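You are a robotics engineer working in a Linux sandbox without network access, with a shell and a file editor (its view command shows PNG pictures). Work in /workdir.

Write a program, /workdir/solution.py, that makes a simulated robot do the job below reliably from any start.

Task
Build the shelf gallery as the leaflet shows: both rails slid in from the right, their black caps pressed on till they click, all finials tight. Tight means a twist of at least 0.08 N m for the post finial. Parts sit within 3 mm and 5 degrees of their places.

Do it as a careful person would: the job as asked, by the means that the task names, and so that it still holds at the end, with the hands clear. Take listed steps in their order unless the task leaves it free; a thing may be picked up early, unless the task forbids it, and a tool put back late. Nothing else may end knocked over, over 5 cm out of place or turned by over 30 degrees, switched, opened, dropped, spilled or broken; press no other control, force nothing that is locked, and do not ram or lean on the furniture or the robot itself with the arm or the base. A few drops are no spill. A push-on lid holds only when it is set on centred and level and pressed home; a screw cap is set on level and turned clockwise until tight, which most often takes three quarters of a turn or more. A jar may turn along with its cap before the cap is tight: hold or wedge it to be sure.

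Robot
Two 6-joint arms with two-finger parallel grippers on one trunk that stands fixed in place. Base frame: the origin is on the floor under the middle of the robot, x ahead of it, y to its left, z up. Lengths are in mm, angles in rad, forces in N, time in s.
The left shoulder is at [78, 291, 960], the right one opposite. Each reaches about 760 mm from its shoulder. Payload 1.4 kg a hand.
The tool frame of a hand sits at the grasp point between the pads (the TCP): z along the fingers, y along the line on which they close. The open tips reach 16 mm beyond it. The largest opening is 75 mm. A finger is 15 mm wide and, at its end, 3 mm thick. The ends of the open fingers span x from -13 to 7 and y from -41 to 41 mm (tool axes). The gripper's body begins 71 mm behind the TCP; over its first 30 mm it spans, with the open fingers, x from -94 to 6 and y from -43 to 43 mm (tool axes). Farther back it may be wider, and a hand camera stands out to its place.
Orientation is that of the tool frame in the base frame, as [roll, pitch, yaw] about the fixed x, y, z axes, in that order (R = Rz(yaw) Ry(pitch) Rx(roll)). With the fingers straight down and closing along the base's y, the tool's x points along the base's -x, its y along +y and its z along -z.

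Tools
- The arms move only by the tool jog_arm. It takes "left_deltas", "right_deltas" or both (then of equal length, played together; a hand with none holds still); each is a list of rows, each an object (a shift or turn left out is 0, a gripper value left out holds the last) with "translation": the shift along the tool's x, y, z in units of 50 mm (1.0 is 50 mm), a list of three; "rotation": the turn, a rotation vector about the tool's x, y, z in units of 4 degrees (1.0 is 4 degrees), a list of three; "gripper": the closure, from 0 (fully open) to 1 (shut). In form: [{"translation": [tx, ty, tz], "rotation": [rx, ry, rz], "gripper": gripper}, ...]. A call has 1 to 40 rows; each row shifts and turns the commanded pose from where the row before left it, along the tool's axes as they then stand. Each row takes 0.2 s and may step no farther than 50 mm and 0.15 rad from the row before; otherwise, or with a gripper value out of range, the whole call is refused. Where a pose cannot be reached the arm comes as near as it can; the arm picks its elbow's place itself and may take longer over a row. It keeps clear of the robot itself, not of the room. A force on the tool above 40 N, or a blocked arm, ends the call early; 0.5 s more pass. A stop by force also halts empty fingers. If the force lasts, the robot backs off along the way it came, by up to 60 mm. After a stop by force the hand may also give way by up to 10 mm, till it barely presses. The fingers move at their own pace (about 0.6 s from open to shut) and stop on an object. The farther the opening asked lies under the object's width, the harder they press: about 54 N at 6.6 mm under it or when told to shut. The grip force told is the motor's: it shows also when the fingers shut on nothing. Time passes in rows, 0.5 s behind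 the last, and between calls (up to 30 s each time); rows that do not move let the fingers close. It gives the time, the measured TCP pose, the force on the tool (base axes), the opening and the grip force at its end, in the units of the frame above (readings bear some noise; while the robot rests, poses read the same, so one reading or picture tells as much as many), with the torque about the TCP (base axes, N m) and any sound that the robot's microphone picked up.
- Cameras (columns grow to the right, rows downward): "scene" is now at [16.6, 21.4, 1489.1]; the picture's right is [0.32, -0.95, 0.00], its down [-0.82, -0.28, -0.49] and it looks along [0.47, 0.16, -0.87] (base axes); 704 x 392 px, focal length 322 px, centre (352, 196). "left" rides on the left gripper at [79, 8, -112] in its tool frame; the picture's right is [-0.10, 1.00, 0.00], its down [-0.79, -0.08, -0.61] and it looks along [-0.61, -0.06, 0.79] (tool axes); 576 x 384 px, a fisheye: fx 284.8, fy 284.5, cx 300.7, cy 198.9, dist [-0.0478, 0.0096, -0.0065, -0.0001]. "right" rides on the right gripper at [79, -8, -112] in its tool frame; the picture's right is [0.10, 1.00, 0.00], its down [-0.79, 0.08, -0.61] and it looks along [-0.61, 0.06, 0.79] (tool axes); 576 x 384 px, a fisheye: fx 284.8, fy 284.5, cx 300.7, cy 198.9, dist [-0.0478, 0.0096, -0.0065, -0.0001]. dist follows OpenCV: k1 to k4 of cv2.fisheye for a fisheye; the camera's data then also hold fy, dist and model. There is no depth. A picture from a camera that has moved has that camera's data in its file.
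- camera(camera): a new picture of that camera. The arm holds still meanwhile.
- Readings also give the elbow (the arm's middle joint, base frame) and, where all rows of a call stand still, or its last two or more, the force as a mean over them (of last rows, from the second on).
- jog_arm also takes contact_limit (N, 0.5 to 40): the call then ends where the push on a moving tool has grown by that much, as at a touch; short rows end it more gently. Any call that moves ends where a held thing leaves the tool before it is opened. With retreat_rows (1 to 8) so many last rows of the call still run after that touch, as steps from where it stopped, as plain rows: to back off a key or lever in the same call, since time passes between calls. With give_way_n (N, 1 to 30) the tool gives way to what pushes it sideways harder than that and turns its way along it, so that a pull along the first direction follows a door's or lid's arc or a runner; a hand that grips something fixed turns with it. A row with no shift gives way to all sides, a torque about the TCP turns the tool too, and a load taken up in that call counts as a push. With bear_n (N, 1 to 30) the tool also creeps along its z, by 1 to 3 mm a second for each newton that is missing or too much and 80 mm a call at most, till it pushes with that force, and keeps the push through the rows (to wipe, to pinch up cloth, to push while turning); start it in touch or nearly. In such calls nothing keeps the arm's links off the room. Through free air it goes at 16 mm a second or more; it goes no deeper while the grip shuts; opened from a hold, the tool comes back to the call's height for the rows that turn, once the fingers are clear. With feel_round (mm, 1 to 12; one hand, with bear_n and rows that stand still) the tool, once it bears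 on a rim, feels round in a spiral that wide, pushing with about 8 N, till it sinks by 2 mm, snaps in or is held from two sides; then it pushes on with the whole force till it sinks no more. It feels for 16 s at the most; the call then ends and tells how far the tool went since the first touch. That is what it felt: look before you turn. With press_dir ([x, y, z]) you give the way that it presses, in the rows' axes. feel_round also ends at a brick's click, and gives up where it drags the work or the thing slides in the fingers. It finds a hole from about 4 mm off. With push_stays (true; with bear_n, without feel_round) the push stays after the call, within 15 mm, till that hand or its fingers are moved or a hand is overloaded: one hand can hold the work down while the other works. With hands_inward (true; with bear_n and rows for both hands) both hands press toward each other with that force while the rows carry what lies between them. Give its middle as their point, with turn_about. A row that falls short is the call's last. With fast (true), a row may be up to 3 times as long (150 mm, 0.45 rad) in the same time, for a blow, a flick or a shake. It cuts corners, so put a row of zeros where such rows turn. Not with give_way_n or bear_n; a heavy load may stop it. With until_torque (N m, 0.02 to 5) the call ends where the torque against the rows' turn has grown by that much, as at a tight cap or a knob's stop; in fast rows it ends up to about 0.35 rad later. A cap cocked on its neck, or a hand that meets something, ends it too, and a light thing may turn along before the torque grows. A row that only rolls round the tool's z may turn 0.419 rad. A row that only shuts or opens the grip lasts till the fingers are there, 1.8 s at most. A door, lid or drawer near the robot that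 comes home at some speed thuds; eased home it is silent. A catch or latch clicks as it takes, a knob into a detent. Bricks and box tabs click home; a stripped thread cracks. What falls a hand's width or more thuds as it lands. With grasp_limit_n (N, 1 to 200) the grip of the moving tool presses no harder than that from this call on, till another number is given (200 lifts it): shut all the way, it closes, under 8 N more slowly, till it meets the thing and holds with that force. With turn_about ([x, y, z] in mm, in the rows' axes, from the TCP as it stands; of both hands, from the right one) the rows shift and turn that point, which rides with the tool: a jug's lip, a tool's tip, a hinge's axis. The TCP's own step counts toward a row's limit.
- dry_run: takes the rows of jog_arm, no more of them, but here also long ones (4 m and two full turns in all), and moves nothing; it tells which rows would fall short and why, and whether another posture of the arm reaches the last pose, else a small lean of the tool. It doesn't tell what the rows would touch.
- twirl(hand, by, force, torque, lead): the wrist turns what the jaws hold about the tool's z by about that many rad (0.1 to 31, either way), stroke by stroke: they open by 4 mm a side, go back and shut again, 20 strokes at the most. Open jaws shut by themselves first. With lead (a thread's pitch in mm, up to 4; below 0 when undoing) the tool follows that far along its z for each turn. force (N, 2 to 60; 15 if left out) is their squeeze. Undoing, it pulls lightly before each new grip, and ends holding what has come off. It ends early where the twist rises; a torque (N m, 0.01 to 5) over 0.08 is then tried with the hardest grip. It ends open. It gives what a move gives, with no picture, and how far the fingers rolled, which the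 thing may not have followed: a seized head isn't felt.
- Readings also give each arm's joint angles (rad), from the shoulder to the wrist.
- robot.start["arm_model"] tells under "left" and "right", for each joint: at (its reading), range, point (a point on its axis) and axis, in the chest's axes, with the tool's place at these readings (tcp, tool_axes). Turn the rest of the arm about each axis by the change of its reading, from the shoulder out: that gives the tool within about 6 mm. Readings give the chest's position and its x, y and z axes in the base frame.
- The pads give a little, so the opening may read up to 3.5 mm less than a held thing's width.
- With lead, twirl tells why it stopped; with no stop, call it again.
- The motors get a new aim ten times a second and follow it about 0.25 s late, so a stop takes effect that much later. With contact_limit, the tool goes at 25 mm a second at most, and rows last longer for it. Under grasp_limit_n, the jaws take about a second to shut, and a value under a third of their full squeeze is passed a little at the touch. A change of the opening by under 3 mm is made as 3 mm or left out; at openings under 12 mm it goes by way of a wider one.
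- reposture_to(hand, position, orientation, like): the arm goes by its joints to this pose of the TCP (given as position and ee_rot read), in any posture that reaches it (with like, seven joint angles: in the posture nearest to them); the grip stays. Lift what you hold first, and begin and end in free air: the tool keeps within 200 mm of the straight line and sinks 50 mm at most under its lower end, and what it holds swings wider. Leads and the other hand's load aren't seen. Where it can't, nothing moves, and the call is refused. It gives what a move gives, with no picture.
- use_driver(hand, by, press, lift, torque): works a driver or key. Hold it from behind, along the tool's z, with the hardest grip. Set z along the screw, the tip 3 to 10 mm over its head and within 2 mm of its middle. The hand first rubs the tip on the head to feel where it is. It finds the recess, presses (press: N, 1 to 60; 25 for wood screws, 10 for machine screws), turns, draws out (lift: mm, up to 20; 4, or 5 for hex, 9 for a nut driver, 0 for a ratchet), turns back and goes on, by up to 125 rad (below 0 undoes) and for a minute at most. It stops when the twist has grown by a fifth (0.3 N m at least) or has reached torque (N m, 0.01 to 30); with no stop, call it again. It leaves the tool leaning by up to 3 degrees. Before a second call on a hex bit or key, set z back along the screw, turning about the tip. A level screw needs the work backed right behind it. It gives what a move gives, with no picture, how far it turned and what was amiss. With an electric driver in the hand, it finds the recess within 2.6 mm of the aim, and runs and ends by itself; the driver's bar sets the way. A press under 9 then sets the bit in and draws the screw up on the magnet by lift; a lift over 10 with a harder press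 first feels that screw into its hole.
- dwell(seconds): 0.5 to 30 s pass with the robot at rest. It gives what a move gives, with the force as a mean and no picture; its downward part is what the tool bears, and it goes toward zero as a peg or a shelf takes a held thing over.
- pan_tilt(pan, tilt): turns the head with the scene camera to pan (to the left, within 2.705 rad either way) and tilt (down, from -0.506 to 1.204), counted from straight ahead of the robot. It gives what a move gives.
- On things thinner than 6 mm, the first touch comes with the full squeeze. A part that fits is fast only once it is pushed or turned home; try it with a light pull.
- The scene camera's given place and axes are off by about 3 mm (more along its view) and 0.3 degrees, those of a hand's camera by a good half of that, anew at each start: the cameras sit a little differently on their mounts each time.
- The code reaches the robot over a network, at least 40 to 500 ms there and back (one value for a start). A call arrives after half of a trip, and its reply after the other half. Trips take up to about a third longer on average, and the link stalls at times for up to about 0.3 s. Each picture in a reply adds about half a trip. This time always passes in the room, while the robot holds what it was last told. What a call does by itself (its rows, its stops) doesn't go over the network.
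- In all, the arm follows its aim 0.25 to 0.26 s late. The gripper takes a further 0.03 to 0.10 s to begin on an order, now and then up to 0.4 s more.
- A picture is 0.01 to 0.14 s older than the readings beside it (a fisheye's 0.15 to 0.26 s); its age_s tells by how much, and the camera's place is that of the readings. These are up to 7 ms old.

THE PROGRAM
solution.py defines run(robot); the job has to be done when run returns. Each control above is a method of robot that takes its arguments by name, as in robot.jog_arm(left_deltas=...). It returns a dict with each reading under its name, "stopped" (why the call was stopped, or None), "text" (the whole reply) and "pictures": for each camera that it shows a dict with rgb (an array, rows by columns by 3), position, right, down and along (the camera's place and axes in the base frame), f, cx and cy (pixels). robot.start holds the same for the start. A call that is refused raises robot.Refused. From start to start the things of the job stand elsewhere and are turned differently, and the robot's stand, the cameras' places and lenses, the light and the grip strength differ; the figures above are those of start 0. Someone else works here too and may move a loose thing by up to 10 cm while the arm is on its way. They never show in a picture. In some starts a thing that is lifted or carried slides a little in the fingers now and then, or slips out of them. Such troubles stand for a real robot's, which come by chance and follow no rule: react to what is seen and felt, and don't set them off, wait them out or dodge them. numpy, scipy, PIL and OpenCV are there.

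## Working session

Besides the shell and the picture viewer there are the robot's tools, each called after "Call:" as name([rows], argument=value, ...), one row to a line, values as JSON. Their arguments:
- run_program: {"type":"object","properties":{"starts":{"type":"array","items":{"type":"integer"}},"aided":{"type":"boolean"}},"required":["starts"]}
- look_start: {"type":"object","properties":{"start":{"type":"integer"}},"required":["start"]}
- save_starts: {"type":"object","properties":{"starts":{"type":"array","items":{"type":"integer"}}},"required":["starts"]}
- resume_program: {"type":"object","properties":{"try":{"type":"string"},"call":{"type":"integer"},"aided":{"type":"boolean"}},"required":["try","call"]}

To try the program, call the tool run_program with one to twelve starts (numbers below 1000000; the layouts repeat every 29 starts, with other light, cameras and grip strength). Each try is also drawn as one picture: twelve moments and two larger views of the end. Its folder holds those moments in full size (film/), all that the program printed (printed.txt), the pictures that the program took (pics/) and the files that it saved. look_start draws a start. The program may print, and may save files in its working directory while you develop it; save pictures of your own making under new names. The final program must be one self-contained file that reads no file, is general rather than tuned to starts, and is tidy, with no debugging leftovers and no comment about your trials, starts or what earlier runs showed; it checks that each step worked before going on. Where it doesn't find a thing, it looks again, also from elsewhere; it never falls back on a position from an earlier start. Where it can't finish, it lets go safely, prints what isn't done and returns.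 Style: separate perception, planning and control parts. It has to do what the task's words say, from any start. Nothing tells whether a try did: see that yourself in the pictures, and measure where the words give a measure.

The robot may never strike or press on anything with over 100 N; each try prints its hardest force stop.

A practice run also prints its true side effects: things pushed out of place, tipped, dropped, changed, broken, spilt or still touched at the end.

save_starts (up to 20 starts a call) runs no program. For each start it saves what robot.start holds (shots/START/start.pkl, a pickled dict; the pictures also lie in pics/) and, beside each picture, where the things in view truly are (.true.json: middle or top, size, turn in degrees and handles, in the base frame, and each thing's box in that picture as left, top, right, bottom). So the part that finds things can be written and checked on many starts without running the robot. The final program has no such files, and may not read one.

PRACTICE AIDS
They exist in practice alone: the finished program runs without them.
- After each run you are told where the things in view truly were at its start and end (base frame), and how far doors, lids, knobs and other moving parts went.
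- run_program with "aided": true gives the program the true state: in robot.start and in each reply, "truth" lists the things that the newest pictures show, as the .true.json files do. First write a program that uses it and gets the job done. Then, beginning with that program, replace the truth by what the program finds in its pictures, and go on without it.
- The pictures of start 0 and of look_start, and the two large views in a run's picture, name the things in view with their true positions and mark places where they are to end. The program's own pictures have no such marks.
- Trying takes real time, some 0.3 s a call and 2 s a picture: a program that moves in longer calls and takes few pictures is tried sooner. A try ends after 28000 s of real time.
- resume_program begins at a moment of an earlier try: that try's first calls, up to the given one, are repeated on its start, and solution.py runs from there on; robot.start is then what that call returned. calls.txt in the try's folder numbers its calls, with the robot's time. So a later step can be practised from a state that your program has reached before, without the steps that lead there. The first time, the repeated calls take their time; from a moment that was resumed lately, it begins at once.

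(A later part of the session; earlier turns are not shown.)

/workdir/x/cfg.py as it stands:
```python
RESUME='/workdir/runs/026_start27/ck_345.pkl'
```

```bash
cd /workdir && cat src/ORDER && wc -l src/*.py x/*.py && cat b.sh build.py
```

```text
kin cam solid edges parts calib scene room grasp arm bench handle fitting job
   187 src/arm.py
   181 src/bench.py
   142 src/calib.py
    36 src/cam.py
   207 src/edges.py
   240 src/fitting.py
   197 src/grasp.py
   137 src/handle.py
    90 src/job.py
   181 src/kin.py
    85 src/parts.py
   221 src/room.py
   359 src/scene.py
   144 src/solid.py
     1 x/cfg.py
    42 x/e1.py
    24 x/e10.py
    20 x/e11.py
    21 x/e2.py
    48 x/e3.py
    12 x/e4.py
    10 x/e5.py
    24 x/e6.py
    26 x/e7.py
    30 x/e8.py
    46 x/e9.py
    21 x/survey.py
   114 x/util.py
  2846 total
#!/bin/bash
# b.sh [runs/NNN_startS call]
cd /workdir; echo "RESUME='/workdir/$1/ck_$2.pkl'" > x/cfg.py; python build.py x/util.py x/cfg.py
import sys
parts=[open(f'/workdir/src/{f}.py').read() for f in open('/workdir/src/ORDER').read().split()]
parts+=[open(f).read() for f in sys.argv[1:]]
src=''.join(parts); compile(src,'solution.py','exec')
open('/workdir/solution.py','w').write(src); print(src.count('\n'),'lines')
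```

```bash
cd /workdir && cat src/kin.py src/room.py
```

```text
import contextlib
import itertools
import math
import numpy as np
import cv2
from scipy.ndimage import minimum_filter1d
from scipy.sparse.csgraph import dijkstra
from scipy.spatial import ConvexHull

# ----------------------------------------------------------------------------
# Geometry helpers
# ----------------------------------------------------------------------------
UP = np.array([0.0, 0.0, 1.0])


def vec(*values):
    return np.array(values, float)


def unit(v):
    v = np.asarray(v, float)
    return v / max(np.linalg.norm(v), 1e-12)


def rot_x(a):
    c, s = math.cos(a), math.sin(a)
    return np.array([[1, 0, 0], [0, c, -s], [0, s, c]])


def rot_y(a):
    c, s = math.cos(a), math.sin(a)
    return np.array([[c, 0, s], [0, 1, 0], [-s, 0, c]])


def rot_z(a):
    c, s = math.cos(a), math.sin(a)
    return np.array([[c, -s, 0], [s, c, 0], [0, 0, 1]])


def rot_exp(v):
    return cv2.Rodrigues(np.asarray(v, float).reshape(3, 1))[0]


def rot_log(R):
    w = vec(R[2, 1] - R[1, 2], R[0, 2] - R[2, 0], R[1, 0] - R[0, 1]) / 2
    s, c = np.linalg.norm(w), (np.trace(R) - 1) / 2
    if s < 1e-6:
        return w if c > 0 else cv2.Rodrigues(np.ascontiguousarray(R))[0].ravel()
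    return w / s * math.atan2(s, c)


def pose(R=None, p=None):
    T = np.eye(4)
    if R is not None:
        T[:3, :3] = R
    if p is not None:
        T[:3, 3] = p
    return T


def inverse(T):
    return pose(T[:3, :3].T, -T[:3, :3].T @ T[:3, 3])


def apply(T, points):
    return np.asarray(points, float) @ T[:3, :3].T + T[:3, 3]


def shifted(T, shift):
    return pose(T[:3, :3], T[:3, 3] + shift)


def blend(A, B, t):
    R = A[:3, :3] @ rot_exp(t * rot_log(A[:3, :3].T @ B[:3, :3]))
    return pose(R, (1 - t) * A[:3, 3] + t * B[:3, 3])


def twist(x):
    """Pose for a shift x[:3] and a rotation vector x[3:6]."""
    return pose(rot_exp(x[3:6]), x[:3])


def untwist(T):
    return np.concatenate([T[:3, 3], rot_log(T[:3, :3])])


def pose_gap(A, B):
    """Distance (mm) and angle (rad) between two poses."""
    return np.linalg.norm(A[:3, 3] - B[:3, 3]), np.linalg.norm(rot_log(A[:3, :3].T @ B[:3, :3]))


def wrap(a, period=2 * math.pi):
    return (a + period / 2) % period - period / 2


def heading(a):
    return vec(math.cos(a), math.sin(a), 0)


def tool_axes(z, y):
    """Orientation with the fingers along z, closing as nearly as possible along y."""
    z = unit(z)
    y = unit(y - z * np.dot(y, z))
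    return np.column_stack([np.cross(y, z), y, z])


def tool_down(yaw=0.0, lean=0.0):
    """Fingers down, camera on the side opposite to `yaw`; `lean` swings the tips towards `yaw`."""
    return rot_z(yaw) @ rot_y(-lean) @ np.diag([-1.0, 1.0, -1.0])


# ----------------------------------------------------------------------------
# Arm kinematics (both arms in the right arm's sign convention)
# ----------------------------------------------------------------------------
ARM_BASE = {"left": vec(60, 300, 960), "right": vec(60, -300, 960)}
SHOULDER_OUT, UPPER_ARM, WRIST_DROP = 20.0, 264.0, 74.0
FOREARM = vec(245, 0, 60)
TCP_FROM_WRIST = vec(44, 0, 166.3)
JOINT_LOW = vec(-2.5, -1.536, 0.035, -1.536, -1.536, -2.059)
JOINT_HIGH = vec(2.5, 2.059, 3.054, 1.536, 1.536, 2.059)
STRETCHED_ELBOW = 0.35
JOINT_STIFFNESS = vec(80, 80, 80, 10, 10, 10)


def arm_chain(side, q):
    """Tool pose, a point on each joint's axis, and the axes."""
    R1 = rot_z(q[0])
    shoulder = ARM_BASE[side] + R1[:, 0] * SHOULDER_OUT
    elbow = shoulder + R1 @ rot_y(q[1]) @ vec(0, 0, UPPER_ARM)
    wrist = elbow + R1 @ rot_y(q[1] + q[2] - math.pi / 2) @ FOREARM
    R4 = R1 @ rot_y(q[1] + q[2] + q[3] - math.pi)
    centre = wrist - R4[:, 2] * WRIST_DROP
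    R = R4 @ rot_x(-q[4]) @ rot_z(-q[5]) @ np.diag([-1.0, 1.0, -1.0])
    points = np.array([ARM_BASE[side], shoulder, elbow, wrist, centre, centre])
    axes = np.array([UP, R1[:, 1], R1[:, 1], R1[:, 1], -R4[:, 0], R[:, 2]])
    return pose(R, centre + R @ TCP_FROM_WRIST), points, axes


def forward(side, q):
    return arm_chain(side, q)[0]


def jacobian(side, q):
    T, points, axes = arm_chain(side, q)
    return np.vstack([np.cross(axes, T[:3, 3] - points).T, axes.T])


def solve_joints(side, T):
    """Elbow-up joint angles for tool poses (..., 4, 4); NaN where one lies beyond the arm's length."""
    R = T[..., :3, :3]
    centre = T[..., :3, 3] - R @ TCP_FROM_WRIST - ARM_BASE[side]
    q0 = np.arctan2(centre[..., 1], centre[..., 0])
    c, s = np.cos(q0)[..., None], np.sin(q0)[..., None]
    ahead, across = c * R[..., 0, :] + s * R[..., 1, :], c * R[..., 1, :] - s * R[..., 0, :]
    pitch = np.arctan2(-ahead[..., 2], -R[..., 2, 2])
    q4 = -np.arcsin(np.clip(across[..., 2], -1, 1))
    q5 = np.arctan2(across[..., 0], across[..., 1])
    r = np.hypot(centre[..., 0], centre[..., 1]) + WRIST_DROP * np.sin(pitch) - SHOULDER_OUT
    h = centre[..., 2] + WRIST_DROP * np.cos(pitch)
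    fore = math.hypot(FOREARM[0], FOREARM[2])
    cos_bend = (r * r + h * h - UPPER_ARM ** 2 - fore ** 2) / (2 * UPPER_ARM * fore)
    bend = np.arccos(np.where(np.abs(cos_bend) <= 1, cos_bend, np.nan))
    q1 = np.arctan2(r, h) - np.arctan2(fore * np.sin(bend), UPPER_ARM + fore * cos_bend)
    q2 = bend + math.atan2(FOREARM[2], FOREARM[0])
    return np.stack([q0, q1, q2, wrap(pitch + math.pi - q1 - q2), q4, q5], -1)


def joint_margin(q):
    """How far (rad) joint angles lie inside their ranges and off the stretched elbow; -1 for NaN."""
    margin = np.minimum(np.minimum(q - JOINT_LOW, JOINT_HIGH - q).min(-1), (q[..., 2] - STRETCHED_ELBOW) / 2)
    return np.nan_to_num(margin, nan=-1.0)


def gravity_load(side, q):
    """Torque (N m) that the arm's own weight puts on each joint."""
    T, points, axes = arm_chain(side, q)
    centres = np.array([(points[1] + points[2]) / 2, (points[2] + points[3]) / 2, 0.3 * points[3] + 0.7 * points[4],
                        apply(T, vec(-44, 0, -150)), apply(T, vec(-30, 0, -80))])
    weights = vec(1.3, 0.9, 0.4, 0.4, 0.7) * 9.81e-3
    levers = np.array([weights[max(j - 1, 0):] @ (centres[max(j - 1, 0):] - points[j]) for j in range(6)])
    return levers[:, 0] * axes[:, 1] - levers[:, 1] * axes[:, 0]


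# ----------------------------------------------------------------------------
# Planning: clearances, and routes between postures
# ----------------------------------------------------------------------------
def beads_along(*heights_and_radii):
    """Balls (x, y, z, radius) on a part's axis, which stand in for it in clearance checks."""
    return np.array([(0, 0, z, r) for z, r in heights_and_radii], float)


BEADS = {POST: beads_along((7, 7.5), (19, 14), *[(z, 11) for z in (31, 43, 55, 67, 79)], (91, 5)),
         FINIAL: beads_along((7, 11), (22.6, 9.2)),
         CAP: beads_along((7, 8), (17, 8)),
         RAIL: beads_along((4, 8), *[(z, 4.5) for z in np.arange(15, RAIL_LENGTH, 8)])}
FINGER_SOLIDS = FINGERS[1].solids + FINGER_ROOTS[1].solids
CAMERA_BODY = Solid([(x, y, z) for x, z in ((96, -100), (110, -118), (76, -145), (62, -126)) for y in (-30, 30)])
HAND_SOLIDS = [box((-94, 8), (-48, 48), (-125, -66)), box((-84, -4), (-40, 40), (-200, -125)),
               box((0, 80), (-22, 22), (-150, -112)), CAMERA_BODY]
HAND_SHAPE = Shape("black", HAND_SOLIDS)
FINGER_PROBES = np.array([(x, y, z) for z, back, thick in ((16, -4.4, 3), (8, -9.5, 4), (0, -15, 5.4), (-11, -24.4, 7.2),
                                                           (-24, -31, 13), (-37, -38, 18), (-50, -60, 25))
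                          for x in (7, back) for y in (0, thick)])
HAND_PROBES = np.vstack([s.corners for s in HAND_SOLIDS] +
                        [[(x, y, -66) for x in (-94, -60, -26, 8) for y in (-48, -16, 16, 48)]])
HAND_BEADS = vec((-65, 0, -95, 58), (-20, 0, -95, 58), (40, 0, -130, 30), (86, 0, -122, 38))
LINK_RADIUS = 50.0
ROBOT_BLOCKS = [(pose(p=vec(40, 0, 815)), vec(123, 453, 33)), (pose(p=vec(0, 0, 1200)), vec(50, 50, 360))] + \
               [(pose(p=base - 35 * UP), vec(52, 52, 80)) for base in ARM_BASE.values()]


def carried(T, points):
    """Points (k, 3) under each of the poses (n, 4, 4)."""
    return points @ T[..., :3, :3].swapaxes(-1, -2) + T[..., None, :3, 3]


def placed_beads(T, beads):
    points = carried(T, beads[:, :3])
    return np.concatenate([points, np.broadcast_to(beads[:, 3:], points.shape[:-1] + (1,))], -1)


def bead_gap(a, b):
    """Least distance between the balls a (n, k, 4) and the balls b (m, 4), for each n."""
    square = (a[..., :3] ** 2).sum(-1)[..., None] + (b[:, :3] ** 2).sum(-1) - 2 * a[..., :3] @ b[:, :3].T
    return (np.sqrt(np.maximum(square, 0)) - a[..., 3:] - b[:, 3]).min((1, 2), initial=1e3)


def link_beads(side, q):
    """Balls along the forearm and the wrist, for postures (n, 6)."""
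    def limb(length, angle):
        return length * np.column_stack([np.sin(angle) * np.cos(q[:, 0]), np.sin(angle) * np.sin(q[:, 0]), np.cos(angle)])
    elbow = ARM_BASE[side] + limb(SHOULDER_OUT, math.pi / 2 + 0 * q[:, 0]) + limb(UPPER_ARM, q[:, 1])
    wrist = elbow + limb(math.hypot(*FOREARM), q[:, 1] + q[:, 2] - math.atan2(FOREARM[2], FOREARM[0]))
    centre = wrist + limb(WRIST_DROP, q[:, 1:4].sum(1))
    points = np.stack([elbow + t * (wrist - elbow) for t in (0, 0.25, 0.5, 0.75, 1)] + [centre], 1)
    return np.concatenate([points, np.full(points.shape[:2] + (1,), LINK_RADIUS)], -1)


class Room:
    """What one arm has to keep clear of: things, clutter, the table, the robot and, if given, the other arm."""

    TIP_LEEWAY = 4.0

    def __init__(self, model, things, clutter, other=None):
        self.model, self.clutter = model, clutter
        self.blocks = list(ROBOT_BLOCKS)
        beads = [np.zeros((0, 4))]
        for thing in things:
            if thing.kind in BEADS:
                beads.append(placed_beads(thing.pose, BEADS[thing.kind]))
            else:
                self.blocks += [(thing.pose @ pose(p=s.middle), np.ptp(s.corners, axis=0) / 2) for s in thing.shape.solids]
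        self.other = np.zeros((0, 4))
        if other is not None:
            fingers = [(x, s * (other.gap / 2 + y), z, r) for s in (1, -1)
                       for x, y, z, r in ((0, 2, 8, 10), (-8, 3, -10, 18), (-20, 10, -42, 32))]
            self.other = np.vstack([placed_beads(other.pose, np.vstack([HAND_BEADS, fingers])),
                                    link_beads(other.side, other.q[None] + other.model.offsets)[0]])
        self.beads = np.vstack(beads + [self.other])

    def above_ground(self, points):
        """Distance of points from the table, the clutter, the fixtures and the robot's stand."""
        gap = points[..., 2] - self.clutter.height(points[..., :2])
        for T, half in self.blocks:
            out = np.abs(apply(inverse(T), points)) - half
            gap = np.minimum(gap, np.linalg.norm(np.maximum(out, 0), axis=-1) + np.minimum(out.max(-1), 0))
        return gap

    def hand_clearance(self, tools, gap):
        """Room around the hand at tool poses (n, 4, 4); the fingertips count as a little farther off the ground."""
        probes = np.vstack([FINGER_PROBES * vec(1, s, 1) + vec(0, s * gap / 2, 0) for s in (1, -1)] + [HAND_PROBES])
        clear = (self.above_ground(carried(tools, probes)) + self.TIP_LEEWAY * (probes[:, 2] > 4)).min(1)
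        at = tools[:, :3, 3]
        near = self.beads[np.linalg.norm(self.beads[:, :3] - np.clip(self.beads[:, :3], at.min(0), at.max(0)), axis=1) < 280]
        local = (near[:, :3] - at[:, None]) @ tools[:, :3, :3]
        beyond = np.abs(local[..., 1]) - gap / 2
        folded = np.stack([local[..., 0], np.maximum(beyond, 0), local[..., 2]], -1)
        distance = np.min([s.distance(folded) for s in FINGER_SOLIDS], axis=0)
        distance = np.where(beyond < 0, np.hypot(distance, beyond), distance)
        distance = np.min([distance] + [s.distance(local) for s in HAND_SOLIDS], axis=0)
        return np.minimum(clear, (distance - near[:, 3]).min(1, initial=1e3))

    def part_clearance(self, kind, poses):
        beads = placed_beads(poses, BEADS[kind])
        return np.minimum((self.above_ground(beads[..., :3]) - beads[..., 3]).min(1), bead_gap(beads, self.beads))

    def link_clearance(self, q):
        return bead_gap(link_beads(self.model.side, q + self.model.offsets), self.other)

    def other_clearance(self, tools):
        """Room between the other arm and this one, at tool poses (n, 4, 4)."""
        postures = np.nan_to_num(self.model.rough_joints(tools))
        return np.minimum(self.link_clearance(postures), bead_gap(placed_beads(tools, HAND_BEADS), self.other))

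    def clearance(self, q, gap, held=None):
        """Room around the arm and what it holds, at postures (n, 6)."""
        tools = np.array([self.model.tool(one, 0.0) for one in q])
        clear = np.minimum(self.hand_clearance(tools, gap), self.link_clearance(q))
        return clear if held is None else np.minimum(clear, self.part_clearance(held.kind, tools @ held.local))


JOINT_LEVERS = vec(450, 450, 350, 220, 160, 130)
TRAVEL_CLEARANCE = 25.0


def joint_steps(waypoints, step):
    out = [waypoints[0]]
    for a, b in zip(waypoints, waypoints[1:]):
        out += list(np.linspace(a, b, int(np.abs(b - a).max() / step) + 2)[1:])
    return np.array(out)


def postures_above(model, q):
    """Postures with the tool turned as at q, but higher and, where need be, nearer to the robot."""
    T = model.tool(q)
    found = []
    for rise in (25, 70, 130, 200):
        tools = np.array([shifted(T, rise * UP - back * heading(q[0])) for back in range(0, 200, 20)])
        postures = model.rough_joints(tools)
        found += list(postures[joint_margin(postures) > 0.04][:1])
    back = np.array([shifted(T, -d * T[:3, 2]) for d in (40, 100)])
    return found + [p for p in model.rough_joints(back) if joint_margin(p) > 0.04]


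def hub_postures(model):
    tools = [pose(tool_down(bearing + turn, 0.25), ARM_BASE[model.side] + 370 * heading(bearing) + 20 * UP)
             for bearing in np.radians(np.arange(-60, 61, 30)) for turn in (-1.3, 0, 1.3)]
    return [q for q in model.rough_joints(np.array(tools)) if joint_margin(q) > 0.04]


def plan_route(room, start, goal, gap, held=None):
    """Waypoints (postures) of a short way from start to goal that keeps clear, or None."""
    nodes = np.array([start, goal] + postures_above(room.model, start) + postures_above(room.model, goal) +
                     hub_postures(room.model))
    cost = np.linalg.norm((nodes[:, None] - nodes) * JOINT_LEVERS, axis=-1) + 30
    at_ends = room.clearance(nodes[:2], gap, held)
    checked = set()
    for _ in range(150):
        _, previous = dijkstra(cost, indices=0, return_predecessors=True)
        if previous[1] < 0:
            break
        chain = [1]
        while chain[0] != 0:
            chain.insert(0, previous[chain[0]])
        for edge in zip(chain, chain[1:]):
            if edge not in checked:
                path = joint_steps(nodes[list(edge)], 0.025)
                from_ends = np.linalg.norm((path[:, None] - nodes[:2]) * JOINT_LEVERS, axis=-1)
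                needed = np.minimum((at_ends - 2.5 + 0.08 * from_ends).min(1), TRAVEL_CLEARANCE)
                if (room.clearance(path, gap, held) < needed).any():
                    cost[edge] = np.inf
                    break
                checked.add(edge)
        else:
            return list(nodes[chain[1:]])
    return None


def insight(eyes, focus):
    """What views from the eyes (..., 3) tell of a point's place, as information matrices."""
    sight = focus - eyes
    square = (sight ** 2).sum(-1)[..., None, None]
    return (np.eye(3) - sight[..., :, None] * sight[..., None, :] / square) * 180 ** 2 / np.maximum(square, 150 ** 2)


def doubt(information, axis):
    """The error (about mm) that is left of a point's place, mainly across an axis."""
    weights = np.eye(3) - 0.8 * np.outer(axis, axis)
    return np.sqrt(np.einsum("ij,...ji", weights, np.linalg.inv(information + 0.03 * np.eye(3))) / 2)


def share_seen(eye, points, bodies):
    return (first_hit([(shape, shifted(T, -eye)) for shape, T in bodies], points - eye, 0.5)[0] >= 1).mean()


def plan_lookouts(room, present, points, bodies, known, axis):
    """Tool poses from which the camera, looking past the bodies, adds most to what is `known` of some points.

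    Returns the best few, each with what will be known then."""
    model, focus = room.model, points.mean(0)
    bearing = math.atan2(*(focus - ARM_BASE[model.side])[1::-1])
    tools = [present]
    for turn, lean, aside in itertools.product(range(-120, 121, 15), (-15, 0, 15, 30, 45, 60), (-0.55, 0, 0.55)):
        R = tool_down(bearing + math.radians(turn), math.radians(lean))
        tools += [pose(R, focus - R @ (model.mount[:3, 3] + reach * unit(vec(ahead, aside, 1))))
                  for reach in (170, 210, 260, 320, 400) for ahead in (-0.16, -0.38)]
    tools = np.array(tools)
    q = model.rough_joints(tools)
    seen = (focus - tools[:, :3, 3])[:, None] @ tools[:, :3, :3] - model.mount[:3, 3]
    ahead, aside = (seen[:, 0, k] / seen[:, 0, 2] for k in (0, 1))
    usable = (joint_margin(q) > 0.08) & (seen[:, 0, 2] > 0) & (np.abs(ahead + 0.27) < 0.17) & (np.abs(aside) < 0.7)
    tools, q = tools[usable], q[usable]
    eyes = (tools @ model.mount)[:, :3, 3]
    gains = insight(eyes, focus)
    extra = 1 + 0.2 * np.abs(aside[usable]) + 0.15 * (np.flatnonzero(usable) > 0) + 0.3 * ramp(joint_margin(q), 0.35, 0.1)
    cost = doubt(known + gains, axis) * extra
    cost[np.minimum(room.hand_clearance(tools, 75.0), room.link_clearance(q)) < 28] = np.inf
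    found = []
    for k in np.argsort(cost)[:min(np.isfinite(cost).sum(), 120)]:
        then = known + gains[k] * share_seen(eyes[k], points, bodies) ** 3
        found.append((doubt(then, axis) * extra[k], tools[k], then))
    return [entry[1:] for entry in sorted(found, key=lambda entry: entry[0])[:6]]
```

```bash
cd /workdir && cat src/arm.py x/e11.py x/util.py
```

```text
# ----------------------------------------------------------------------------
# Control: one soft arm, moved by rows and corrected from its readings
# ----------------------------------------------------------------------------
class Setback(Exception):
    """A step did not go as planned."""


class Astray(Setback):
    """Something is not where it was believed to be."""


class Push:
    """A true tool pose, with a force (N) that the tool is to exert at a point there, and a torque (N m)."""

    def __init__(self, tool, force=(0, 0, 0), point=None, torque=(0, 0, 0)):
        lever = np.zeros(3) if point is None else (point - tool[:3, 3]) / 1000
        self.tool, self.wrench = tool, np.concatenate([force, np.cross(lever, force) + torque])

    def times(self, factor):
        return Push(self.tool, factor * self.wrench[:3], torque=factor * self.wrench[3:])


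class Arm:
    """`pose` and `q` are as the calibrated model gives them; `read` and `aim` are as the motors count."""

    OPEN = 75.0
    ROW_SHIFT, ROW_TURN, MAX_ROWS = 32.0, 0.11, 40
    FLEX = vec(0.3, 0.17, 0.14, 0.07, 0.07, 0.1)

    def __init__(self, robot, side):
        self.robot, self.side, self.model = robot, side, ArmModel(side)
        self.aim, self.bias = None, np.zeros(6)
        self.table_tint, self.held, self.snaps = None, None, 0
        self.note(robot.start)

    def note(self, reply):
        side, self.reply = self.side, reply
        roll, pitch, yaw = reply[side + "_ee_rot"]
        self.gap = reply[side + "_finger_gap"]
        self.force = vec(*reply.get(side + "_mean force", reply[side + "_wrist_force"]))
        self.locate(pose(rot_z(yaw) @ rot_y(pitch) @ rot_x(roll), reply[side + "_position"]))

    def locate(self, read):
        """The links flex by a share of what the motors give way."""
        angles, s = self.reply[self.side + "_joint angles"], 1.0 if self.side == "right" else -1.0
        coarse = vec(s * angles[0], angles[1], angles[3], angles[4], s * (angles[5] - math.pi / 2), s * angles[6])
        q = solve_joints(self.side, read)
        q = q if np.abs(q - coarse).max() < 0.02 else coarse
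        self.read, self.aim = read, read if self.aim is None else self.aim
        self.q = q + self.FLEX * np.nan_to_num(q - solve_joints(self.side, self.aim))
        self.pose = self.model.tool(self.q)

    def joints_for(self, T):
        q = self.model.joints(T)
        if joint_margin(q) < -0.02:
            raise Setback("a pose lies out of reach")
        return q

    def aim_for(self, q, wrench=np.zeros(6)):
        """The pose to command so that the arm stays at a posture while it exerts a wrench."""
        J = jacobian(self.side, q + self.model.offsets)
        torques = J[:3].T @ wrench[:3] / 1000 + J[3:].T @ wrench[3:]
        low = np.maximum(JOINT_LOW + 0.005, vec(-9, -9, STRETCHED_ELBOW - 0.06, -9, -9, -9))
        aim = q + self.bias + torques * (1 + self.FLEX) / JOINT_STIFFNESS
        return forward(self.side, np.clip(aim, low, JOINT_HIGH - 0.005))

    def look(self, occluders=()):
        raw = self.robot.camera(camera=self.side)["pictures"][self.side]
        axes = np.column_stack([raw["right"], raw["down"], raw["along"]])
        self.locate(pose(rot_exp(rot_log(axes)), raw["position"]) @ inverse(CAMERA_MOUNT[self.side]))
        view = View(raw, self.model, self.q, self.gap, self.table_tint, occluders)
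        if view.picture.table_share > 0.15:
            self.table_tint = view.picture.tint
        return view

    def bodies(self):
        """The hand as (shape, pose) pairs."""
        return [(shape, self.pose @ T) for shape, T in finger_bodies(self.gap) + [(HAND_SHAPE, np.eye(4))]]

    def rows_along(self, path, pace=1.0):
        """Rows that lead the aim along a path of poses, starting and ending gently."""
        lengths = vec(*[max(d / self.ROW_SHIFT, a / self.ROW_TURN) for d, a in map(pose_gap, path, path[1:])]) / pace
        marks = np.concatenate([[0], np.cumsum(lengths)])
        count = math.ceil(marks[-1] + min(marks[-1], 1.5) + 1e-6)
        steps = np.minimum(np.minimum(np.arange(count), np.arange(count)[::-1]) * 0.4 + 0.4, 1)
        poses = [path[0]]
        for mark in np.cumsum(steps) / steps.sum() * marks[-1]:
            k = min(np.searchsorted(marks, mark, "right") - 1, len(lengths) - 1)
            poses.append(blend(path[k], path[k + 1], (mark - marks[k]) / lengths[k] if lengths[k] > 1e-9 else 1))
        return [row_between(A, B) for A, B in zip(poses, poses[1:])]

    def empty(self):
        return self.gap < 3.0

    def play(self, rows, **options):
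        """Plays rows; returns why they were stopped, or None."""
        for k in range(0, len(rows), self.MAX_ROWS):
            part = rows[k:k + self.MAX_ROWS]
            self.follow(part, self.robot.jog_arm(**{self.side + "_deltas": part}, **options))
            if self.reply["stopped"]:
                return self.reply["stopped"]
        return None

    def jog(self, rows, **options):
        """Plays rows; a stop, or the loss of the part in the hand, is a setback."""
        stop = self.play(rows, **options)
        if self.held is not None and self.empty():
            raise Astray("the %s slipped out of the fingers" % self.held.kind.name)
        if stop:
            raise Setback(stop)

    def follow(self, rows, reply):
        """Keeps track of the aim after rows were played. A stop sets it to where the tool is."""
        for row in rows:
            if "translation" in row:
                self.aim = self.aim @ twist(np.concatenate([50 * vec(*row["translation"]), np.radians(row["rotation"]) * 4]))
        if reply["stopped"]:
            self.aim, self.bias = None, np.zeros(6)
        self.snaps += "snap" in str(reply.get("heard"))
        self.note(reply)

    def glide(self, aims, pace=1.0, gap=None):
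        rows = self.rows_along([self.aim] + aims, pace) + [{}]
        if gap is not None:
            rows[0]["gripper"] = 1 - gap / self.OPEN
        self.jog(rows)

    def swing(self, postures, pace=1.0, gap=None):
        """Moves through postures that lie close together, each reached at its own pace."""
        self.bias = np.zeros(6)
        self.glide([self.aim_for(q) for q in postures], pace, gap)

    def move(self, T, pace=0.5, gap=None):
        """Moves in a straight line to a true pose."""
        self.glide([self.aim_for(self.joints_for(T))], pace, gap)

    def settle(self, T, tolerance=0.8, tries=6, pace=0.4):
        """Moves to a true pose and works off what friction leaves, till within `tolerance` mm of it."""
        q = self.joints_for(T)
        for _ in range(tries):
            self.glide([self.aim_for(q)], pace)
            off, turn = pose_gap(self.pose, T)
            if max(off, 100 * turn) < tolerance:
                break
            self.bias = np.clip(self.bias + 0.7 * (q - self.q), -0.04, 0.04)
        return off

    def press_rows(self, pushes, pace):
        """Rows that lead through the pushes, with a pause at each."""
        aims = [self.aim] + [self.aim_for(self.joints_for(push.tool), push.wrench) for push in pushes]
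        return [row for pair in zip(aims, aims[1:]) for row in self.rows_along(pair, pace) + [{}]]

    def press(self, *pushes, pace=0.3):
        self.jog(self.press_rows(pushes, pace))

    def feel(self, push, radius):
        """Keeps up a light push while the tool circles across its direction in a spiral, and back to the middle."""
        across = tool_axes(push.wrench[:3], vec(1, 2, 3))
        turns = np.linspace(0, 3, 31)
        offsets = [across @ heading(2 * math.pi * t) * radius * min(0.3 + t / 2.5, 1) for t in turns] + [np.zeros(3)]
        aims = [self.aim] + [self.aim_for(self.joints_for(shifted(push.tool, o)), push.wrench) for o in offsets]
        self.jog([row_between(A, B) for A, B in zip(aims, aims[1:])] + [{}])

    def turn(self, pushes, torque):
        """Goes through the pushes; returns whether that ended early, at a torque (N m) against the turn."""
        aims = [self.aim_for(self.joints_for(push.tool), push.wrench) for push in pushes]
        stop = self.play(self.rows_along([self.aim] + aims) + [{}], until_torque=torque)
        if stop and "torque grew" not in stop:
            raise Setback(stop)
        return bool(stop)

    def relax(self):
        """Takes the force off what the tool presses on, and leaves it where it is."""
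        self.glide([self.aim_for(self.q)], 0.6)

    def grip(self, force=200.0):
        self.jog([{"gripper": 1.0}], grasp_limit_n=force)

    def open(self, gap):
        self.jog([{"gripper": 1 - gap / self.OPEN}])


def row_between(A, B):
    step = untwist(inverse(A) @ B)
    return {"translation": (step[:3] / 50).tolist(), "rotation": (step[3:] / math.radians(4)).tolist()}

def run(robot):
    robot=Counting(robot); b=Job(robot); load_state(b,'/workdir/runs/026_start27/ck_345.pkl')
    for a in b.arms.values(): a.aim=None; a.bias=np.zeros(6); a.note(robot.start)
    L,R=b.arms['left'],b.arms['right']
    r=robot.camera(camera='scene')['pictures']['scene']; pickle.dump((r,{s:a.q+a.model.offsets for s,a in b.arms.items()},{s:a.model.base for s,a in b.arms.items()}),open('scene.pkl','wb'))
    # back the right arm off, then probe
    q=R.q.copy(); q[0]-=0.6; R.swing(joint_steps([R.q,q],0.03)[1:])
    rng=np.random.default_rng(0); out=[]
    for left in (None,(-35,35,80,60,-20,30),(-50,50,70,30,30,-60)):
        if left is not None: L.swing(joint_steps([L.q,np.radians(left)],0.03)[1:])
        for k in range(30):
            g=np.radians([20,rng.uniform(10,60),rng.uniform(50,110),rng.uniform(10,80),rng.uniform(-60,60),rng.uniform(-100,100)])
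            if forward('right',g)[2,3]<870: continue
            P=[g+np.radians([a,0,0,0,0,0]) for a in np.arange(0,70,2.0)]
            poses=[R.aim]+[forward('right',p) for p in P]
            t=robot.dry_run(right_deltas=[row_between(A,B) for A,B in zip(poses,poses[1:])])['text']
            out.append((L.q.copy(),P,t))
            if k<2 and left is None: builtins.print(t[:700])
    pickle.dump(out,open('dry.pkl','wb'))

import pickle,os,sys,time,traceback,builtins
np.set_printoptions(precision=1,suppress=True,linewidth=200)
KINDS_={k.name:k for k in (BOARD,HOLDER,RAIL_REST,CAP_REST,RAIL,POST,FINIAL,CAP)}
SEATS_={s.name:s for s in POST_SEATS+RAIL_SEATS+CAP_SEATS+FINIAL_SEATS}
_R=[None]
def print(*a,**k):
    with open('log.txt','a') as f: builtins.print('[%d]'%(_R[0].n if _R[0] else 0),*a,file=f,**k)
class Counting:
    def __init__(s,robot): s.r=robot; s.start=robot.start; s.n=0; s.pics=0; s.Refused=robot.Refused; s.t=0; s.truth=[]; s.board=None; _R[0]=s
    def __getattr__(s,k):
        f=getattr(s.r,k)
        def g(**kw):
            s.n+=1; s.pics+=k=='camera'; r=f(**kw); s.t=r.get('time',s.t)
            if k=='camera' and 'truth' in r:
                s.truth=r['truth']; s.board=next((t for t in s.truth if 'board' in t['name']),s.board)
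            for l in r['text'].split('\n'):
                if any(w in l for w in ('click','thud','crack','heard','sound')) or (r.get('stopped') and 'stopped' in l and 'torque grew' not in l): print('   !',l[:110])
            return r
        return g
def true_off(seat):
    s=_R[0]
    if not s.board: return ''
    B=pose(rot_z(math.radians(s.board['yaw'])),vec(*s.board['centre'])-12*UP); name={POST:'gallery post',RAIL:'gallery rail',CAP:'rail end cap',FINIAL:'post finial'}[seat.kind]
    m=apply(seat.pose,seat.kind.shape.middle); c=[(apply(inverse(B),t['centre'])-m,t) for t in s.truth if t['name']==name]
    if not c: return 'unseen'
    d,t=min(c,key=lambda e:np.linalg.norm(e[0])); return 'TRUE %s yaw %.0f tilt %s board %s'%(d,wrap(t['yaw']-s.board['yaw'],180),t.get('tilt'),s.board['centre'][:2])
def save_state(b,name):
    idx={t:k for k,t in enumerate(b.things)}
    th=[(t.kind.name,t.local,t.stance and t.stance.name,None if t.parent is None else (idx[t.parent] if t.parent in idx else t.parent.side),t.seat and t.seat.name) for t in b.things]
    pickle.dump(dict(things=th,area=b.area,cl=b.clutter.__dict__,n=b.robot.n,fast=[s.name for s in b.fast],tours=b.tours,arms={s:dict(x=a.model.x,mount=a.model.mount,aim=a.aim,bias=a.bias,tint=a.table_tint) for s,a in b.arms.items()}),open(name,'wb'))
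def load_state(b,name):
    d=pickle.load(open(name,'rb')); K=KINDS_
    b.things=[Thing(K[n],T,next((s for s in K[n].stances if s.name==st),None)) for n,T,st,_,_ in d['things']]
    for t,(_,_,_,p,seat) in zip(b.things,d['things']):
        t.seat=SEATS_.get(seat)
        if p is not None: t.parent=b.things[p] if isinstance(p,int) else b.arms[p]
        if isinstance(p,str): b.arms[p].held=t
    b.board=b.things[0]; b.area=d['area']; b.clutter=Clutter.__new__(Clutter); b.clutter.__dict__.update(d['cl'])
    b.fast={SEATS_[n] for n in d['fast']}; b.tours=d['tours']
    if hasattr(b,'robot'): b.robot.n=d.get('n',0)
    for s,a in b.arms.items():
        e=d['arms'][s]; a.model.set(e['x']); a.model.mount=e['mount']; a.model.calibrated=True; a.aim=e['aim']; a.bias=e['bias']; a.note(a.reply); a.table_tint=e['tint']
def d6(A,B):
    x=untwist(inverse(A)@B); return np.concatenate([x[:3],np.degrees(x[3:])])
def crop_(v,from_base,p,bodies,half=55,size=400,occ=()):
    c=apply(from_base,p); uv=v.lens.project(c); s=size/(2*half*285/np.linalg.norm(c))
    A=np.array([[-s,0,size/2+s*uv[0]],[0,-s,size/2+s*uv[1]]])
    im=cv2.warpAffine(np.clip(v.picture.rgb*1.2,0,255).astype('u1'),A,(size,size),flags=cv2.INTER_CUBIC)
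    for k,(sh,T) in enumerate(bodies):
        if np.linalg.norm(apply(T,sh.middle)-p)>sh.radius+half*1.5: continue
        m=EdgeMatches(v.picture,sh,from_base@T,[(a,from_base@t) for j,(a,t) in enumerate(list(bodies)+list(occ)) if j!=k],2.5,2.5)
        for q,w in zip(m.uv,m.pull(np.zeros(len(m.uv)),1.0)[1]): cv2.circle(im,tuple(np.round((A@[*q,1])*16).astype(int).tolist()),16,(0,255,255) if w>0.3 else (255,0,0),-1,cv2.LINE_AA,4)
    return im
_n=[0]
def savecrops(ims,name):
    from PIL import Image
    _n[0]+=1; Image.fromarray(np.hstack(ims)).save(f'my_{_n[0]:03d}_{name}.jpg',quality=88); return _n[0]
def instrument(robot):
    init=Survey.__init__; look=Arm.look
    def look2(s,*a,**k):
        v=look(s,*a,**k); v.index=robot.pics; return v
    Arm.look=look2
    def init2(s,views,freedoms,things,*a,**k):
        init(s,views,freedoms,things,*a,**k); who=sys._getframe(1).f_code.co_name
        if who=='try_place' or not views: return
        f=freedoms[-1]; p=freedoms[0].pivot[:3,3] if len(freedoms)>1 else f.thing.middle
        n=savecrops([crop_(v,s._from_base(j,s.fit.x),p,[(t.shape,s.pose_of(t)) for t in s.believed],occ=v.occluders) for j,v in enumerate(views)],who+'_'+f.thing.kind.name.replace(' ','_').replace("'",''))
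        x=s.fit.x.reshape(-1,6)*[1,1,1,57.3,57.3,57.3]
        print(f'    #{n} {who}',views[0].model.side[0],' '.join('%s %.2f/%d %s'%(g.thing.kind.name,*s.support(g.thing),x[j]) for j,g in enumerate(freedoms)),'cams',*[np.round(np.linalg.norm(r[:3]),1) for r in x[len(freedoms):]])
        T=list(s.believed)
        pickle.dump(dict(views=[(v.index,v.model.side,v.q,v.gap,v.picture.tint,[T_ for _,T_ in v.occluders],v.model.x,v.model.mount) for v in views],things=[(t.kind.name,s.believed[t],T.index(t.parent) if t.parent in s.believed else None) for t in T],freedoms=[(T.index(g.thing),g.spread,g.pivot) for g in freedoms],args=(a,k)),open(f'sv_{n:03d}.pkl','wb'))
    Survey.__init__=init2
    swing=Arm.swing
    def swing2(s,P,*a,**k):
        q0=s.q; swing(s,P,*a,**k); e=np.degrees(s.q-P[-1])
        if np.abs(e).max()>2.5: print('  OFF',s.side,e,'goal',np.degrees(P[-1]),s.force)
        if np.abs(e).max()>12: print(np.degrees(np.vstack([q0,P[::5]])),s.reply['text']); pickle.dump((q0,P),open('off.pkl','wb')); raise KeyError
    Arm.swing=swing2
    insp=Bench.inspect
    def insp2(s,arm,part):
        seat=part.seat
        try: out=insp(s,arm,part); print('  inspect %s %.1f'%(seat.name,out),true_off(seat)); return out
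        except Astray: print('  inspect',seat.name,'NONE',true_off(seat)); raise
    Bench.inspect=insp2
    surv=Bench.survey
    def surv2(s):
        surv(s); print('SURVEY',{k.name:sum(t.kind is k for t in s.things) for k in KINDS_.values()},'board',s.board.pose[:2,3],'%.1f'%math.degrees(math.atan2(s.board.pose[1,0],s.board.pose[0,0])))
        if not s.fast: save_state(s,'ck_%d.pkl'%robot.n)
    Bench.survey=surv2
    take=Handler.take
    def take2(s,t,hop):
        print('  take',t.kind.name,t.stance and t.stance.name,t.middle,hop.side,'lean %.0f'%math.degrees(math.acos(-(t.pose@hop.grasp)[2,2])),'cost %.1f'%hop.cost,'-> %s %s'%(hop.stance.name,hop.target[:3,3]) if hop.target is not None else ''); take(s,t,hop)
    Handler.take=take2
    fin=Job.finish
    def fin2(s,seat):
        if seat in _skip: _skip.discard(seat); return True
        ok=fin(s,seat); print('DONE' if ok else 'FAILED',seat.name,'t=%.0f'%robot.t,true_off(seat)); save_state(s,'ck_%d.pkl'%robot.n); return ok
    Job.finish=fin2
    rec=Job.recover
    def rec2(s,trouble,tried):
        tb=traceback.extract_tb(trouble.__traceback__); print('SETBACK in',' '.join(f.name for f in tb[1:])); rec(s,trouble,tried)
    Job.recover=rec2
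_skip=set(); _run=run
def run(robot):
    robot=Counting(robot); instrument(robot)
    if robot.start.get('time',0)>1:
        init=Job.__init__; surv=Job.survey
        def init2(s,r): init(s,r); load_state(s,RESUME); _skip.update(s.fast)
        def surv2(s): Job.survey=surv
        Job.__init__=init2; Job.survey=surv2
    try: _run(robot)
    except Exception: print('CRASH',traceback.format_exc())
    builtins.print(open('log.txt').read().split('\n')[-2][:200])
```

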